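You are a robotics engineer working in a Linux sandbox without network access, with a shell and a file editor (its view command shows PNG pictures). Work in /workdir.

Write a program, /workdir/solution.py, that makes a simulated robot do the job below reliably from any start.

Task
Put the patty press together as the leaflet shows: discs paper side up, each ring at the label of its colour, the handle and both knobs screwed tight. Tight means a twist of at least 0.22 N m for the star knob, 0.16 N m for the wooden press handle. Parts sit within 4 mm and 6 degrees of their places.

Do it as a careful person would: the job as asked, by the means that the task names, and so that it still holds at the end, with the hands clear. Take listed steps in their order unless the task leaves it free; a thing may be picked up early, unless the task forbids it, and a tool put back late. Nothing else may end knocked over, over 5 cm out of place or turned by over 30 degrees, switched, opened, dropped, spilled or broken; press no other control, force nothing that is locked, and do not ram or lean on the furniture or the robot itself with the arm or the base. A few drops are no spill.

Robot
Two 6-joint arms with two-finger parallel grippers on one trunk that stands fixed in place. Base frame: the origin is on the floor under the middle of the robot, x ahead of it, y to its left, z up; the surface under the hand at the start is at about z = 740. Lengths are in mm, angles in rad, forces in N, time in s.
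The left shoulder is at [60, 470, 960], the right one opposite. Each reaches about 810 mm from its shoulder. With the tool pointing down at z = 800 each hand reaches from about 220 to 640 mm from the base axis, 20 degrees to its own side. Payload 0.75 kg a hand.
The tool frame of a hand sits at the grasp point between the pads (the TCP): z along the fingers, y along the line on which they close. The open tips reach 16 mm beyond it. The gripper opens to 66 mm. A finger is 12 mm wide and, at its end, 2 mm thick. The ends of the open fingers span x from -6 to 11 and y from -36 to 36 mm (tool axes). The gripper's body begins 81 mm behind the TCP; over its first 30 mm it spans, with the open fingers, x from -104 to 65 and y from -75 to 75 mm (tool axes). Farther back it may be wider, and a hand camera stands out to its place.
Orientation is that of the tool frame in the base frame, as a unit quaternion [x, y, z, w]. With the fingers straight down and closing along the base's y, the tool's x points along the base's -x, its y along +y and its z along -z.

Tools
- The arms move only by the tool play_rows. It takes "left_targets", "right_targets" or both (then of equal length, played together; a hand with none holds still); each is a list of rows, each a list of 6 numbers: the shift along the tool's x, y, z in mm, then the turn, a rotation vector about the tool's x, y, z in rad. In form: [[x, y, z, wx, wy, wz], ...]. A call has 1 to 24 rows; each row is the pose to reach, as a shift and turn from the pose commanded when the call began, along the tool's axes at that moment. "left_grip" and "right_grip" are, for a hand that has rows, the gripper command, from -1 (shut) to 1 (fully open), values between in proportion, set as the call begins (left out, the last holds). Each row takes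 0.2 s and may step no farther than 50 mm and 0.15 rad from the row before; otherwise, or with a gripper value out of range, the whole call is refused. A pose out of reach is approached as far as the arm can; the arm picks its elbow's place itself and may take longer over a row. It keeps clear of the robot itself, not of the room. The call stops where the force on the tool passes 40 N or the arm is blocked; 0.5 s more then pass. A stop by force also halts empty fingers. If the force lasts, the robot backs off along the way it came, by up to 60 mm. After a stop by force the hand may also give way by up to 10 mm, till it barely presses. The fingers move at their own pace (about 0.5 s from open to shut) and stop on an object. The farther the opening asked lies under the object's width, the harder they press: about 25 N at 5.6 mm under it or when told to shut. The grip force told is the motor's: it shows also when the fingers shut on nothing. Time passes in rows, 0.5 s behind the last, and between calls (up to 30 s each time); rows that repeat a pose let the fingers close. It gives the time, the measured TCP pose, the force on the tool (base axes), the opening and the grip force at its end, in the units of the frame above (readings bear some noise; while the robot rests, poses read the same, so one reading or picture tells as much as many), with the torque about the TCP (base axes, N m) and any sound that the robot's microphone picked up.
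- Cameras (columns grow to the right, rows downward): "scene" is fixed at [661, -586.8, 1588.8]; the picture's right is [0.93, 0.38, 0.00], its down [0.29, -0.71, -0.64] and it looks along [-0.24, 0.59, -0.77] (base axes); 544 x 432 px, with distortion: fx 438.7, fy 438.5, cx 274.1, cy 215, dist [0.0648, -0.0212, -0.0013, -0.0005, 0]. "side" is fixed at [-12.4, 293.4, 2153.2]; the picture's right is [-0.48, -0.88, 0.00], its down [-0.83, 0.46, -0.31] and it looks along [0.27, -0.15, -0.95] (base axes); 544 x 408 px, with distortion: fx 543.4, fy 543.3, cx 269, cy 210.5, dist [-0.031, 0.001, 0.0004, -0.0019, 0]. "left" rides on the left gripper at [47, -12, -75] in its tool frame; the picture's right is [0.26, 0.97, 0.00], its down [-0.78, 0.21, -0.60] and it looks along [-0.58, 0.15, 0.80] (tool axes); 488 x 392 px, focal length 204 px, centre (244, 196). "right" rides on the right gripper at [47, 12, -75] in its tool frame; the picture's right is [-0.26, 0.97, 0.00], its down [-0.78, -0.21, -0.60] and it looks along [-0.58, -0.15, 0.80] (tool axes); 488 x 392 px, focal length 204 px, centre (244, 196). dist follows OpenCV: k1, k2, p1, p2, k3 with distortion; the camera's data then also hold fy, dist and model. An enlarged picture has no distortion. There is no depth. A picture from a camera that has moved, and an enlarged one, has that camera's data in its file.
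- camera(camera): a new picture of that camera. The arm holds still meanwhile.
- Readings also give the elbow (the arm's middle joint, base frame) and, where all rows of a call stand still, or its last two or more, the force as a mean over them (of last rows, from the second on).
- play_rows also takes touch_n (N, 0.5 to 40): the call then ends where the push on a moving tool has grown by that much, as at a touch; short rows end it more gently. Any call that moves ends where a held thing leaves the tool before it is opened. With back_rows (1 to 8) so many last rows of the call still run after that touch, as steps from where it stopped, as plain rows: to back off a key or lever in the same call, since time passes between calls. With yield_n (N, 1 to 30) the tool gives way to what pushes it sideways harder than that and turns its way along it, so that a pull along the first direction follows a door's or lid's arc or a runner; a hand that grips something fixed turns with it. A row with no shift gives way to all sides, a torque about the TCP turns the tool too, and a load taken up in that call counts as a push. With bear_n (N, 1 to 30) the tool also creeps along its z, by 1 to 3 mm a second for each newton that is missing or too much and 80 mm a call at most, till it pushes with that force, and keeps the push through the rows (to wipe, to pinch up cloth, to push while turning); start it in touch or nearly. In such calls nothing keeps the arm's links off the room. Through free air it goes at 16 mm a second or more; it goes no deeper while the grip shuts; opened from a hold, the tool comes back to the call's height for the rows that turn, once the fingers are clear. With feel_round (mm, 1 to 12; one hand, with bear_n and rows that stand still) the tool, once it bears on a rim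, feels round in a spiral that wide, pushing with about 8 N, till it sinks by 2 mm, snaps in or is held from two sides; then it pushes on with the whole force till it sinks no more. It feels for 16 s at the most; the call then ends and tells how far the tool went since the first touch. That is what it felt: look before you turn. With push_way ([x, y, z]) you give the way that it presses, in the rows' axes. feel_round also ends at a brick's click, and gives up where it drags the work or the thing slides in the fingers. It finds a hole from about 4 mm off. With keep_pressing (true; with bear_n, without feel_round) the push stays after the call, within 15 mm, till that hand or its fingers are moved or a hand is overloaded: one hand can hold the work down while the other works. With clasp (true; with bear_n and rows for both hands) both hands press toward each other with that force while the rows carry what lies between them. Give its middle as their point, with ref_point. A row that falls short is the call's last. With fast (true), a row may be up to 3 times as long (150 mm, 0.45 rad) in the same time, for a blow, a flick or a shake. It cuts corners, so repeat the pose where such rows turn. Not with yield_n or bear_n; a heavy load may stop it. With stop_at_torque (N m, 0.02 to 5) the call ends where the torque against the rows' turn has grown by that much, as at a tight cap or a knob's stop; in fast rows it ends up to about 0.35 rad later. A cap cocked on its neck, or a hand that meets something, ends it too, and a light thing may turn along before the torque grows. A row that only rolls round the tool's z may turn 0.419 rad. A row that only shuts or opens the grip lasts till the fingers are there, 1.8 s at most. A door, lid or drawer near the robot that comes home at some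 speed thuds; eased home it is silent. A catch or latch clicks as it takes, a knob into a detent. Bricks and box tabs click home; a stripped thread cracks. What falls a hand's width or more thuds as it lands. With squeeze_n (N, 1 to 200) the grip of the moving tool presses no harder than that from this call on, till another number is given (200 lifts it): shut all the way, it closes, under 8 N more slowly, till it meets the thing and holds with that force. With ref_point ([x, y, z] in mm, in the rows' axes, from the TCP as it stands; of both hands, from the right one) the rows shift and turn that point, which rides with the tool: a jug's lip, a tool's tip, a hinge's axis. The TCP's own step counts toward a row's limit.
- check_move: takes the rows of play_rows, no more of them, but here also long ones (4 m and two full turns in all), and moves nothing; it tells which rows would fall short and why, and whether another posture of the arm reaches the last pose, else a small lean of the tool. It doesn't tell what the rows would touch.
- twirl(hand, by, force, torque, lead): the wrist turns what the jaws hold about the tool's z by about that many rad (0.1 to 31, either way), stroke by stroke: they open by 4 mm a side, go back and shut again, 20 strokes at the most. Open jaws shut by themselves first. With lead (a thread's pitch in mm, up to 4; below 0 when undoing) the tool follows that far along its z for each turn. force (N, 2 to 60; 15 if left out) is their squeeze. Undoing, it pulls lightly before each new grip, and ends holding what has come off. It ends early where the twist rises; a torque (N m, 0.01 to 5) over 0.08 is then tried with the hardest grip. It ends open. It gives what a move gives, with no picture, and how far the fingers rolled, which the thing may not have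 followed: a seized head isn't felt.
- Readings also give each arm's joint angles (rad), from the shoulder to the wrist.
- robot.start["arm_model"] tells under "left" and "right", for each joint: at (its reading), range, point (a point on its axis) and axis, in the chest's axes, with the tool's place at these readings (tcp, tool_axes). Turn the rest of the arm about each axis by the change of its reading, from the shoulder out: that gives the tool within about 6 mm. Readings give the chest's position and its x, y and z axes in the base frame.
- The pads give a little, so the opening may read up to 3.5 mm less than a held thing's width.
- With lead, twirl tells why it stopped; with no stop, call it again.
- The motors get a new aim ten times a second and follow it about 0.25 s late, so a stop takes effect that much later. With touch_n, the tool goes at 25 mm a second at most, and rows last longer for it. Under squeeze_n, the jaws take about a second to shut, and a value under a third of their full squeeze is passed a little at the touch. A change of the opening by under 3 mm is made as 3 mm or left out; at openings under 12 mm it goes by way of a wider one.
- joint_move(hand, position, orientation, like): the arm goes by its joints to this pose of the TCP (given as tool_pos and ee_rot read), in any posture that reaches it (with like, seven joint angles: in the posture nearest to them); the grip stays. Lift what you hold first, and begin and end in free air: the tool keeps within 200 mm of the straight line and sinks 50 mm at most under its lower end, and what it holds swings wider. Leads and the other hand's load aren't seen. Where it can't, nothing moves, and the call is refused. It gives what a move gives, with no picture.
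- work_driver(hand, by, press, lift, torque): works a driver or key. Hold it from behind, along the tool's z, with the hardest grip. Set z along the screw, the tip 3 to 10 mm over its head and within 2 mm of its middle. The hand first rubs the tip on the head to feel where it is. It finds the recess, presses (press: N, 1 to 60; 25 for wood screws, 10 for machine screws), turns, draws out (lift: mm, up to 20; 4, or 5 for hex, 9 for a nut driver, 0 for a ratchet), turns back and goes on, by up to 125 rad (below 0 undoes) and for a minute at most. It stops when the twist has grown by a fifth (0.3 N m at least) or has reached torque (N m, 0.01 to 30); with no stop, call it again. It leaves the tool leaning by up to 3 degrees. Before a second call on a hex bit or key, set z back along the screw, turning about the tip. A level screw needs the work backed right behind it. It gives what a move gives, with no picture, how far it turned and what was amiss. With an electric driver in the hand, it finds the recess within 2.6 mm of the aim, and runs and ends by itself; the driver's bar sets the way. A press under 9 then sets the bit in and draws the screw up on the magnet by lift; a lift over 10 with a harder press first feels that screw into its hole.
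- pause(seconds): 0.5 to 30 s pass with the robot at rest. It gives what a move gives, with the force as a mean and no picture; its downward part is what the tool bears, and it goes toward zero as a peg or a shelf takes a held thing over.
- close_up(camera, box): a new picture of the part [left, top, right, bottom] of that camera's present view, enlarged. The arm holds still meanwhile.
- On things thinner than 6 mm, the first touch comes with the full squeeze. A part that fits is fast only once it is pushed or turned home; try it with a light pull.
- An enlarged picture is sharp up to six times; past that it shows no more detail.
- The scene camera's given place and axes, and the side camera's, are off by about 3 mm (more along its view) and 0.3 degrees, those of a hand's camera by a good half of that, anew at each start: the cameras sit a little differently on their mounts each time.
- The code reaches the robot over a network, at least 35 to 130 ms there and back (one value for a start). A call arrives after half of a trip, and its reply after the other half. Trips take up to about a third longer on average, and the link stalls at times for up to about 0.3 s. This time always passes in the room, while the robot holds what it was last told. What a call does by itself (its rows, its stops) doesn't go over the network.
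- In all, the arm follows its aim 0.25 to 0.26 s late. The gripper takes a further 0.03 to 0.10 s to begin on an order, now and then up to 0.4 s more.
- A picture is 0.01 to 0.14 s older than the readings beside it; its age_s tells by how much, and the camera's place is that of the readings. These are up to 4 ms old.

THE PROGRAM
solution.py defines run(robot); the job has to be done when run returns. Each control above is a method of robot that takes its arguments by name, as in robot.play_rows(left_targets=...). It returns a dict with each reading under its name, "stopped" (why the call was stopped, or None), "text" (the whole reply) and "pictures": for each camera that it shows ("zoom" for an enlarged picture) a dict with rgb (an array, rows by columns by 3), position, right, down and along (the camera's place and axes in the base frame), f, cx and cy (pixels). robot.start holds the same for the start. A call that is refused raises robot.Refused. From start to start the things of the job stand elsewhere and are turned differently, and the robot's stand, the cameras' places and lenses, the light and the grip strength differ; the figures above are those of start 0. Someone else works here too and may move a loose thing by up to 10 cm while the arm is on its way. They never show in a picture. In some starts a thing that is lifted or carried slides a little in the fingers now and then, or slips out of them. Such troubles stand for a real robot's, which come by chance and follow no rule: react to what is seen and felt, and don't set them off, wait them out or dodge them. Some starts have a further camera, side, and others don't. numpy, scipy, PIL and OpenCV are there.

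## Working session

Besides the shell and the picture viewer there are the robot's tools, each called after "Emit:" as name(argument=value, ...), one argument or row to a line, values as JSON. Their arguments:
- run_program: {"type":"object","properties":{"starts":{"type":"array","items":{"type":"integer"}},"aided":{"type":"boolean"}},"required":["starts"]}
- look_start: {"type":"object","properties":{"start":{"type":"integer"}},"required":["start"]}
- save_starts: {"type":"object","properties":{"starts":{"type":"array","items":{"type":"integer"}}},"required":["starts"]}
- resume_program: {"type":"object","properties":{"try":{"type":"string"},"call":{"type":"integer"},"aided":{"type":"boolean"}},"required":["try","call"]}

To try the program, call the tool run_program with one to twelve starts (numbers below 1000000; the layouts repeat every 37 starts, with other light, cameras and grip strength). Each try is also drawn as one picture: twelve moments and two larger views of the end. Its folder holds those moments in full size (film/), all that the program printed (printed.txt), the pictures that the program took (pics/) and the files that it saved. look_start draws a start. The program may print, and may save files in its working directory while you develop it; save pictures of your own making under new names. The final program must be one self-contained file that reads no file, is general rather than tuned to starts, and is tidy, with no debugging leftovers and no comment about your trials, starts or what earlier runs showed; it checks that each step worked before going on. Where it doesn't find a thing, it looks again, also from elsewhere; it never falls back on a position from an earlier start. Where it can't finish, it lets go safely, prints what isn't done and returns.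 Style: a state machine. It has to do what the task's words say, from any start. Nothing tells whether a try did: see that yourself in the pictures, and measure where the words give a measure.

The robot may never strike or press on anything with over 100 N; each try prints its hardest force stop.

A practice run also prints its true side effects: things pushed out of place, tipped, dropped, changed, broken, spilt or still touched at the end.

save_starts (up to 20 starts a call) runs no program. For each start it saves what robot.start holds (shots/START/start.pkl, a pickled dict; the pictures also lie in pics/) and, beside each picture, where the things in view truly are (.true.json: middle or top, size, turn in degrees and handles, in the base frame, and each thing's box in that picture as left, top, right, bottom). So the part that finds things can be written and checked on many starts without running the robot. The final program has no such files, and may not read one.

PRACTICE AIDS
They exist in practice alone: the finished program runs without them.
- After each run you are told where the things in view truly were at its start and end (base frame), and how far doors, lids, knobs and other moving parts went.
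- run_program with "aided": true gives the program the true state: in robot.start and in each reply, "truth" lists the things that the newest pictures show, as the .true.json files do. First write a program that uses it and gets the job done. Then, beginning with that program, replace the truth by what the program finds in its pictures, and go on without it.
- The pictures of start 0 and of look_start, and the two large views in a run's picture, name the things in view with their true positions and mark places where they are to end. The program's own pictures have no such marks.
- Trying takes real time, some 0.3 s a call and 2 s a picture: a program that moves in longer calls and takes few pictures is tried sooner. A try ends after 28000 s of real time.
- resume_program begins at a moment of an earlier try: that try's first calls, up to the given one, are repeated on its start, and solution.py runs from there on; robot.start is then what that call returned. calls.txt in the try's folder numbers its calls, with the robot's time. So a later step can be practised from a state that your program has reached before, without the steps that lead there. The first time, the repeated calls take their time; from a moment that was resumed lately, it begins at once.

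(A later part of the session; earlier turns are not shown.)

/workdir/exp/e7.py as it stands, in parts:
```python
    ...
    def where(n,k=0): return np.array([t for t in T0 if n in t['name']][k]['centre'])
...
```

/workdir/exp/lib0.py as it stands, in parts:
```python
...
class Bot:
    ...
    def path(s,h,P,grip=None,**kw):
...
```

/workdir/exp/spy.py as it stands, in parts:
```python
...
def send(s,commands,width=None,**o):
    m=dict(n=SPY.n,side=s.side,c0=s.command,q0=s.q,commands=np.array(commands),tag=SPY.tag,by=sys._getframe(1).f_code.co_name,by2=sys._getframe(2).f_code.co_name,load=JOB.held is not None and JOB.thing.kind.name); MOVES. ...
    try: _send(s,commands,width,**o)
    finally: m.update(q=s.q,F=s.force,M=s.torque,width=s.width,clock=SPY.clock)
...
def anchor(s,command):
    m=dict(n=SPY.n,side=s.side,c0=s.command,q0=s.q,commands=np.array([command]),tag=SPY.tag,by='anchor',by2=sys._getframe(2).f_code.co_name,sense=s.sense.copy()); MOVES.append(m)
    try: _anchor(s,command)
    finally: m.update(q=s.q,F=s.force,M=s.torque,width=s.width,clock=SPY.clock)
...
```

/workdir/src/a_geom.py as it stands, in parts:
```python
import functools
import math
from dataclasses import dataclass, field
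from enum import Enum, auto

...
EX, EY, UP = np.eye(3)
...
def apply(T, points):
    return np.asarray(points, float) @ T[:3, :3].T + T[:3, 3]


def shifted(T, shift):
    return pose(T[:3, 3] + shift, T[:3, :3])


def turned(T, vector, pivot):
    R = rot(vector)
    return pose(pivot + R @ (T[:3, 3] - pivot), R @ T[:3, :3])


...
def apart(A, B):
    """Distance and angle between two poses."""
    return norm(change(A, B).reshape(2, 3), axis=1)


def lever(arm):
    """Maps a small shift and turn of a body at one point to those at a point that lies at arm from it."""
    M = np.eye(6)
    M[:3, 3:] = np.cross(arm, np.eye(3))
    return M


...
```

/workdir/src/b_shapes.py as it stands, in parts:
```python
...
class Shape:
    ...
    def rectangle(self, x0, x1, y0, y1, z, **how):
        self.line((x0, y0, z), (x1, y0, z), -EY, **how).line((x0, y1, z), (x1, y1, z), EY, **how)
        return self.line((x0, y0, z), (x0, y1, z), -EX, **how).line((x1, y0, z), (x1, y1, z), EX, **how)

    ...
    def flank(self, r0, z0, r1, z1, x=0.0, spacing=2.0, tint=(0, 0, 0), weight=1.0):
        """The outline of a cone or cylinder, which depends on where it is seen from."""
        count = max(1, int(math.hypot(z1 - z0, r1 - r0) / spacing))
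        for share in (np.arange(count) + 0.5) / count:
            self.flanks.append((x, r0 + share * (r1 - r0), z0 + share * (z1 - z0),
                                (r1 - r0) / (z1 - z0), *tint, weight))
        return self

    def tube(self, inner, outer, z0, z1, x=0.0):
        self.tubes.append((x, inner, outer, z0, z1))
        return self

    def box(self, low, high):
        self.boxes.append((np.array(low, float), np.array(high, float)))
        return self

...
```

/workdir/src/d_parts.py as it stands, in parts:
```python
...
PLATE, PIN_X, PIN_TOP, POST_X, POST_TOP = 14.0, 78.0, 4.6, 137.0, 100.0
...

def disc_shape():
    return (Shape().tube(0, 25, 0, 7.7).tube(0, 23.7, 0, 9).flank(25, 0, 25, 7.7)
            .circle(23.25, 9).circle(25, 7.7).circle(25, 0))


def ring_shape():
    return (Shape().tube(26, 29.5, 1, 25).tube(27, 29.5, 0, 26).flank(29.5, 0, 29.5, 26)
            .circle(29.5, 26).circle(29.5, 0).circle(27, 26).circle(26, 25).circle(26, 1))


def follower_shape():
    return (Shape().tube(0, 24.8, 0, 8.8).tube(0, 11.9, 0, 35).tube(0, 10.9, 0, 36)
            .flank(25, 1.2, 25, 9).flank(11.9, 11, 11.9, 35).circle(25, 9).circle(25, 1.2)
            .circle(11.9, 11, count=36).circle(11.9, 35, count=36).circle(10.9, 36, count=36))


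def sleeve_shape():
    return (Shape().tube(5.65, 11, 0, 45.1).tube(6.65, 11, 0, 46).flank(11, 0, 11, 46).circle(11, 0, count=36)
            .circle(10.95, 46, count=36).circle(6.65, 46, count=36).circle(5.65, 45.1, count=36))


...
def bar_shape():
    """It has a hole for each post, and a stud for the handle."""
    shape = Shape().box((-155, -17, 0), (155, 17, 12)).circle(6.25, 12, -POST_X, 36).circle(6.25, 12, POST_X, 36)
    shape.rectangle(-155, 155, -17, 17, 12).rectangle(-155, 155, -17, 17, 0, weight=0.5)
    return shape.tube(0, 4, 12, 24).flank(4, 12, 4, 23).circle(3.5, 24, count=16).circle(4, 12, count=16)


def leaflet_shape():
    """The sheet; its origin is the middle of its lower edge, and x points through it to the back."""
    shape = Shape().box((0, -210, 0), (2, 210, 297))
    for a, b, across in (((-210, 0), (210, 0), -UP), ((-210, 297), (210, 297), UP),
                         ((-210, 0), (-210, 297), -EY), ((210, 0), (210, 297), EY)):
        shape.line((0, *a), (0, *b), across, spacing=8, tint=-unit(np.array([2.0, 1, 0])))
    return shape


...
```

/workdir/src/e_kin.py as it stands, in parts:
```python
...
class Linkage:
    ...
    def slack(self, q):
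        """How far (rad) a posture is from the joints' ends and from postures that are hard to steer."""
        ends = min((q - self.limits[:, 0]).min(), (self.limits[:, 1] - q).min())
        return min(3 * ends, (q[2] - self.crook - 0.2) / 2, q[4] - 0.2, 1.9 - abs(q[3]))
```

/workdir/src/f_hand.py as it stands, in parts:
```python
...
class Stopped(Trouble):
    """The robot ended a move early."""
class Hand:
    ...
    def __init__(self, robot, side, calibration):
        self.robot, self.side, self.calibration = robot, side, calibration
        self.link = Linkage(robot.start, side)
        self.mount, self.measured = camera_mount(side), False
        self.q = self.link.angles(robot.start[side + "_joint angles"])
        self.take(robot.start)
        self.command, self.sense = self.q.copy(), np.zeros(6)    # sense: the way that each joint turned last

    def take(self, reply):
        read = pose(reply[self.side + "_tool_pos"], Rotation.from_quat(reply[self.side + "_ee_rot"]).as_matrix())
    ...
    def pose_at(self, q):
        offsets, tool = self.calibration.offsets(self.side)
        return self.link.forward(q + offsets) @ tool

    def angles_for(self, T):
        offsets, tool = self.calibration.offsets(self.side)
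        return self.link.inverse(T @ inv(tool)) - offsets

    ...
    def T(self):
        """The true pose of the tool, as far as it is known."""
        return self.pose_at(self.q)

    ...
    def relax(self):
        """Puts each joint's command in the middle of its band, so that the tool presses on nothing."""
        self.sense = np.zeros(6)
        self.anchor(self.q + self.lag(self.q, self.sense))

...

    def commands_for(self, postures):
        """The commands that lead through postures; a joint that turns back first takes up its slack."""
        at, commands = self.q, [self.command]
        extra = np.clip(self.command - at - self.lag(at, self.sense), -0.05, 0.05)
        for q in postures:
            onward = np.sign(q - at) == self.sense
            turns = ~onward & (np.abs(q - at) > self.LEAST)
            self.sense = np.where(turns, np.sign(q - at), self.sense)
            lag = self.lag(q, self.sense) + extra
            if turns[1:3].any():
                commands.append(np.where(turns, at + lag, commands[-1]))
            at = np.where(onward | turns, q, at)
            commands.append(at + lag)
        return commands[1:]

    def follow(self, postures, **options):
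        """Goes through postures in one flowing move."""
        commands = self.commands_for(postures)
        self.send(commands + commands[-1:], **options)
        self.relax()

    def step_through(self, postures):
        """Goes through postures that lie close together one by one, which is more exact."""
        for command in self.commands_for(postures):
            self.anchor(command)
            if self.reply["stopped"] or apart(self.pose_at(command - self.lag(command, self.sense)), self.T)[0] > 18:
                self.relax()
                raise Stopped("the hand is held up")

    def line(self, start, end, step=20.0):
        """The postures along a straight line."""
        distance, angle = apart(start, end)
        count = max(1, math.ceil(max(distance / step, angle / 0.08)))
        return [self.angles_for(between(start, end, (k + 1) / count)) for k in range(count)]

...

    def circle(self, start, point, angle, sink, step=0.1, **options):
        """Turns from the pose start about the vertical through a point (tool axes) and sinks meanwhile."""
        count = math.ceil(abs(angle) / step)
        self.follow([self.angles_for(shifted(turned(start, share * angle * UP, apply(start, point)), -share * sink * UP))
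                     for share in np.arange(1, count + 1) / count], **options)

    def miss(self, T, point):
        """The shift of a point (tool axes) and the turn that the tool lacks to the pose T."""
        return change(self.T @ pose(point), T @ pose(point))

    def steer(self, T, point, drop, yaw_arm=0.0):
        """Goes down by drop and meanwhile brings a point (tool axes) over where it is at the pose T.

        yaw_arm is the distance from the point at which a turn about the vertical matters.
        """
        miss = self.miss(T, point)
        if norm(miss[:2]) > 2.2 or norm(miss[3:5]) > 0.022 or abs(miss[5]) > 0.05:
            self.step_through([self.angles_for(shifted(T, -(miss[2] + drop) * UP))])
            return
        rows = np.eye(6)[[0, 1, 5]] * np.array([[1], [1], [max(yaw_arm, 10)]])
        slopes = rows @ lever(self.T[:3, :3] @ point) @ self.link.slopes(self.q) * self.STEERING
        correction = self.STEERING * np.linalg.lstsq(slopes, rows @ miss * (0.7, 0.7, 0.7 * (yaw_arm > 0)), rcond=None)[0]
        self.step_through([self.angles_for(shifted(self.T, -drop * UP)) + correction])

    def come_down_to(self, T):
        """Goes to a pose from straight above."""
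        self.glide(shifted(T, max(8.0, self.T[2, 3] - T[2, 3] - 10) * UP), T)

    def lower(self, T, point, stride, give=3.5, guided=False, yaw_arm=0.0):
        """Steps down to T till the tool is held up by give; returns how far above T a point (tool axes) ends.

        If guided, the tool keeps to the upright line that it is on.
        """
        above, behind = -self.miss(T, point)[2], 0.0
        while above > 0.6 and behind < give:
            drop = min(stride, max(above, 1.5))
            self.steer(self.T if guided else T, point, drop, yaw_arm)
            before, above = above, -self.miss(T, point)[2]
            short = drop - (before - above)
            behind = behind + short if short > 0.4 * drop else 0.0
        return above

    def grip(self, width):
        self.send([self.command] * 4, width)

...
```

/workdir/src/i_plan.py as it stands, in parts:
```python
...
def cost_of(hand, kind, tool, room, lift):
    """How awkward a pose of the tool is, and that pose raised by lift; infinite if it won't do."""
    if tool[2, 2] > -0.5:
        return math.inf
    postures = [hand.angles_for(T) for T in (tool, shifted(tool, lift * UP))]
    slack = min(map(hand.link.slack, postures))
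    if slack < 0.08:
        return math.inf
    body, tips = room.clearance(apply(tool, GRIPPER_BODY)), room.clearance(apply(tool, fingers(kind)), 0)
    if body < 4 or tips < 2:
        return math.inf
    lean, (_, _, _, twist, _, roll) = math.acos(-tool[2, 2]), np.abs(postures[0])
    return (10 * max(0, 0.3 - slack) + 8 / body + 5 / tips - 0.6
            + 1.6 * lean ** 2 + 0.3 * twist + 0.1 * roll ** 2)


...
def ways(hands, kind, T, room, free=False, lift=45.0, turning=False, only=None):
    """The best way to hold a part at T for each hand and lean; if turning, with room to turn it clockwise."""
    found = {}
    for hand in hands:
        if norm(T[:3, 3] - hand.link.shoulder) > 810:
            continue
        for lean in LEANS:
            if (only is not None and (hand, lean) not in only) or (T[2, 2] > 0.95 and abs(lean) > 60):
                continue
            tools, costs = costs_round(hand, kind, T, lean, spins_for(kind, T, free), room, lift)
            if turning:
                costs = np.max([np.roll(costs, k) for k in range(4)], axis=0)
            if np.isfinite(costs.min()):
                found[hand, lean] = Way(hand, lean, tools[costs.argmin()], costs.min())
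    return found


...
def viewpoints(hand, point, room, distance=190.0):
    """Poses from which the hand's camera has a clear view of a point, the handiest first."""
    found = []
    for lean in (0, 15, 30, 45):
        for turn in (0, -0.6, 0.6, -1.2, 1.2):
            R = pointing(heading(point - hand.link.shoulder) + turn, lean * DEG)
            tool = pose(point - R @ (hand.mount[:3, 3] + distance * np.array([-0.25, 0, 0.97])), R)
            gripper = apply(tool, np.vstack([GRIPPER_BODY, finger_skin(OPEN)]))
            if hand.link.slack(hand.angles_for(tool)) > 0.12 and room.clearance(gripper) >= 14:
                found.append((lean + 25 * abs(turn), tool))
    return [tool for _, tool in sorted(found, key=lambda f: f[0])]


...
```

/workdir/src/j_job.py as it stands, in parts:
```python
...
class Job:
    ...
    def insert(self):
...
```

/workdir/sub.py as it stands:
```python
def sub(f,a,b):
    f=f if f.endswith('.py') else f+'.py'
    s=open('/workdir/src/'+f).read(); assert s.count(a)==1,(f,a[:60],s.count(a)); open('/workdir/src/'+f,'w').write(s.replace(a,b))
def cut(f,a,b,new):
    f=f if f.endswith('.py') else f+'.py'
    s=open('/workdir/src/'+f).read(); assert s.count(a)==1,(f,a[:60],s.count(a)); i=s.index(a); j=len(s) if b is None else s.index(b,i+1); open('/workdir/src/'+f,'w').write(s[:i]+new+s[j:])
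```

```bash
cd /workdir && cat > tmp/ed.py <<'E'
import sys; sys.path.insert(0,'/workdir')
from sub import *
# models
cut('d_parts','def disc_shape','def ring_shape','''def disc_shape():
    return (Shape().tube(0, 25.2, 0, 7.7).tube(0, 23.9, 0, 9).flank(25.25, 0, 25.25, 7.7)
            .circle(23.5, 9).circle(25.25, 7.7).circle(25.25, 0))


''')
cut('d_parts','def follower_shape','def sleeve_shape','''def follower_shape():
    return (Shape().tube(0, 25, 0, 8.8).tube(0, 12, 0, 35).tube(0, 11, 0, 36)
            .flank(25.25, 1.2, 25.25, 9).flank(12, 11, 12, 35).circle(25.25, 9).circle(25.25, 1.2)
            .circle(12, 11, count=36).circle(12, 35, count=36).circle(11, 36, count=36))


''')
cut('d_parts','    shape = Shape().box((-155, -17, 0)','def leaflet_shape','''    shape = Shape().box((-154.6, -16.6, 0), (154.6, 16.6, 12))
    shape.rectangle(-154.6, 154.6, -16.6, 16.6, 12).rectangle(-155, 155, -17, 17, 0.4, weight=0.5)
    shape.circle(6.25, 12, -POST_X, 36).circle(6.25, 12, POST_X, 36)
    return shape.tube(0, 3.9, 12, 23).flank(3.9, 12, 3.9, 22.5).circle(3.2, 23.5, count=16).circle(3.9, 12, count=16)


''')
# kinematics
cut('e_kin','        ends = min(',None,'''        ends = min((q - self.limits[:, 0]).min(), (self.limits[:, 1] - q).min())
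        return min(3 * (ends - 0.008), (q[2] - self.crook - 0.28) * 0.55, (q[4] - 0.1) * 0.75, 1.9 - abs(q[3]))
''')
sub('i_plan','    if slack < 0.08:\n','    if slack < 0:\n')
sub('i_plan','return (10 * max(0, 0.3 - slack) + 8','return (10 * max(0, 0.3 - slack) + 60 * max(0, 0.12 - slack) + 8')
sub('i_plan','hand.link.slack(hand.angles_for(tool)) > 0.12','hand.link.slack(hand.angles_for(tool)) > 0.14')
sub('i_plan','tools[costs.argmin()], costs.min())','tools[costs.argmin()], costs.min() + 1.5 * hand.failures[lean])')
sub('a_geom','import math\n','import math\nfrom collections import Counter\n')
sub('a_geom','from dataclasses import dataclass, field','from dataclasses import dataclass')
# hand
sub('f_hand','''        self.command, self.sense = self.q.copy(), np.zeros(6)    # sense: the way that each joint turned last
''','''        self.command, self.sense = self.q.copy(), np.zeros(6)    # sense: the way that each joint turned last
        self.failures = Counter()                                # of each lean, in the present step
''')
cut('f_hand','    def commands_for','    def line(','''    def commands_for(self, postures):
        """Pairs of a command and its posture that lead through postures; joints that turn back first take up slack."""
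        at, steps = self.q, [(self.command, self.q)]
        extra = np.clip(self.command - at - self.lag(at, self.sense), -0.05, 0.05)
        for q in postures:
            onward = np.sign(q - at) == self.sense
            turns = ~onward & (np.abs(q - at) > self.LEAST)
            self.sense = np.where(turns, np.sign(q - at), self.sense)
            lag = self.lag(q, self.sense) + extra
            if turns[1:3].any():
                steps.append((np.where(turns, at + lag, steps[-1][0]), at))
            at = np.where(onward | turns, q, at)
            steps.append((at + lag, at))
        return steps[1:]

    def follow(self, postures, **options):
        """Goes through postures in one flowing move; returns the torque on the tool at its end."""
        commands = [command for command, _ in self.commands_for(postures)]
        self.send(commands + commands[-1:], **options)
        torque = self.torque
        self.relax()
        return torque

    def step_through(self, postures):
        """Goes through postures that lie close together one by one, which is more exact."""
        for command, posture in self.commands_for(postures):
            self.anchor(command)
            if self.reply["stopped"] or apart(self.pose_at(posture), self.T)[0] > 18:
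                self.relax()
                raise Stopped("the hand is held up")

''')
cut('f_hand','    def circle(','    def miss(','''    def circle(self, start, point, angle, sink, step=0.1, **options):
        """Turns from the pose start about the vertical through a point (tool axes) and sinks meanwhile.

        Returns the torque about the vertical at the end.
        """
        count, pivot = math.ceil(abs(angle) / step), apply(start, point)
        return self.follow([self.angles_for(shifted(turned(start, share * angle * UP, pivot), -share * sink * UP))
                            for share in np.arange(1, count + 1) / count], **options)[2]

''')
cut('f_hand','        rows = np.eye(6)[[0, 1, 5]]','    def come_down_to','''        rows = np.eye(6)[[0, 1, 5]] * np.array([[1], [1], [max(yaw_arm, 10)]])
        slopes = lever(self.T[:3, :3] @ point) @ self.link.slopes(self.q) * self.STEERING
        shares = np.linalg.lstsq(rows @ slopes, rows @ miss * (0.7, 0.7, 0.7 * (yaw_arm > 0)), rcond=None)[0]
        drop = max(drop + slopes[2] @ shares, 0.3 * drop)
        self.step_through([self.angles_for(shifted(self.T, -drop * UP)) + self.STEERING * shares])

''')
cut('f_hand','        above, behind = -self.miss','    def grip(','''        above = -self.miss(T, point)[2]
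        for again in (False, True):
            if again and above > 2.2:
                self.relax()
                above = -self.miss(T, point)[2]
            elif again:
                break
            behind = 0.0
            while above > 0.6 and behind < give:
                drop = min(stride, max(above, 1.5))
                self.steer(self.T if guided else T, point, drop, yaw_arm)
                before, above = above, -self.miss(T, point)[2]
                short = drop - (before - above)
                behind = behind + short if short > 0.4 * drop else 0.0
        return above

''')
E
./py tmp/ed.py && grep -n "field" src/*.py | head
```

```text
src/g_find.py:19:        self.fields = [cv2.GaussianBlur((f.sum(2) * share).astype(np.float32), (0, 0), 0.6)
src/g_find.py:28:        for field, part in zip(self.fields, (np.cos(angle), np.sin(angle))):
src/g_find.py:31:            score = score + cv2.filter2D(field, -1, kernel, borderType=cv2.BORDER_CONSTANT)
```

```bash
cd /workdir && grep -rhoi "stopped in[^;]*torque[^;]*" runs/*/notes.txt runs/*/printed.txt runs/*/calls.txt 2>/dev/null | cut -c1-200 | sort | uniq -c | sort -rn | head -5; grep -rh -i "torque" runs/0[01]*/printed.txt | cut -c1-200 | head -5; grep -rhi "left the\|leaves\|slip" runs/*/notes.txt runs/*/printed.txt | cut -c1-200 | head -5
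```

```text
      4 stopped in row 4 (right hand): the torque grew by the amount asked
left_wrist_torque: [0.23, 0.14, -0.02]
right_wrist_torque: [0.0, 0.03, 0.02]
['stopped', 'text', 'clock', 'left_tool_pos', 'left_ee_rot', 'left_ft_force', 'left_wrist_torque', 'left_gripper_width', 'left_grasp_force', 'left_joint angles', 'left_elbow', 'right_tool_pos', 'right
left_wrist_torque: [-0.01, 0.01, 0.01]
right_wrist_torque: [-0.11, -0.2, 0.02]
```

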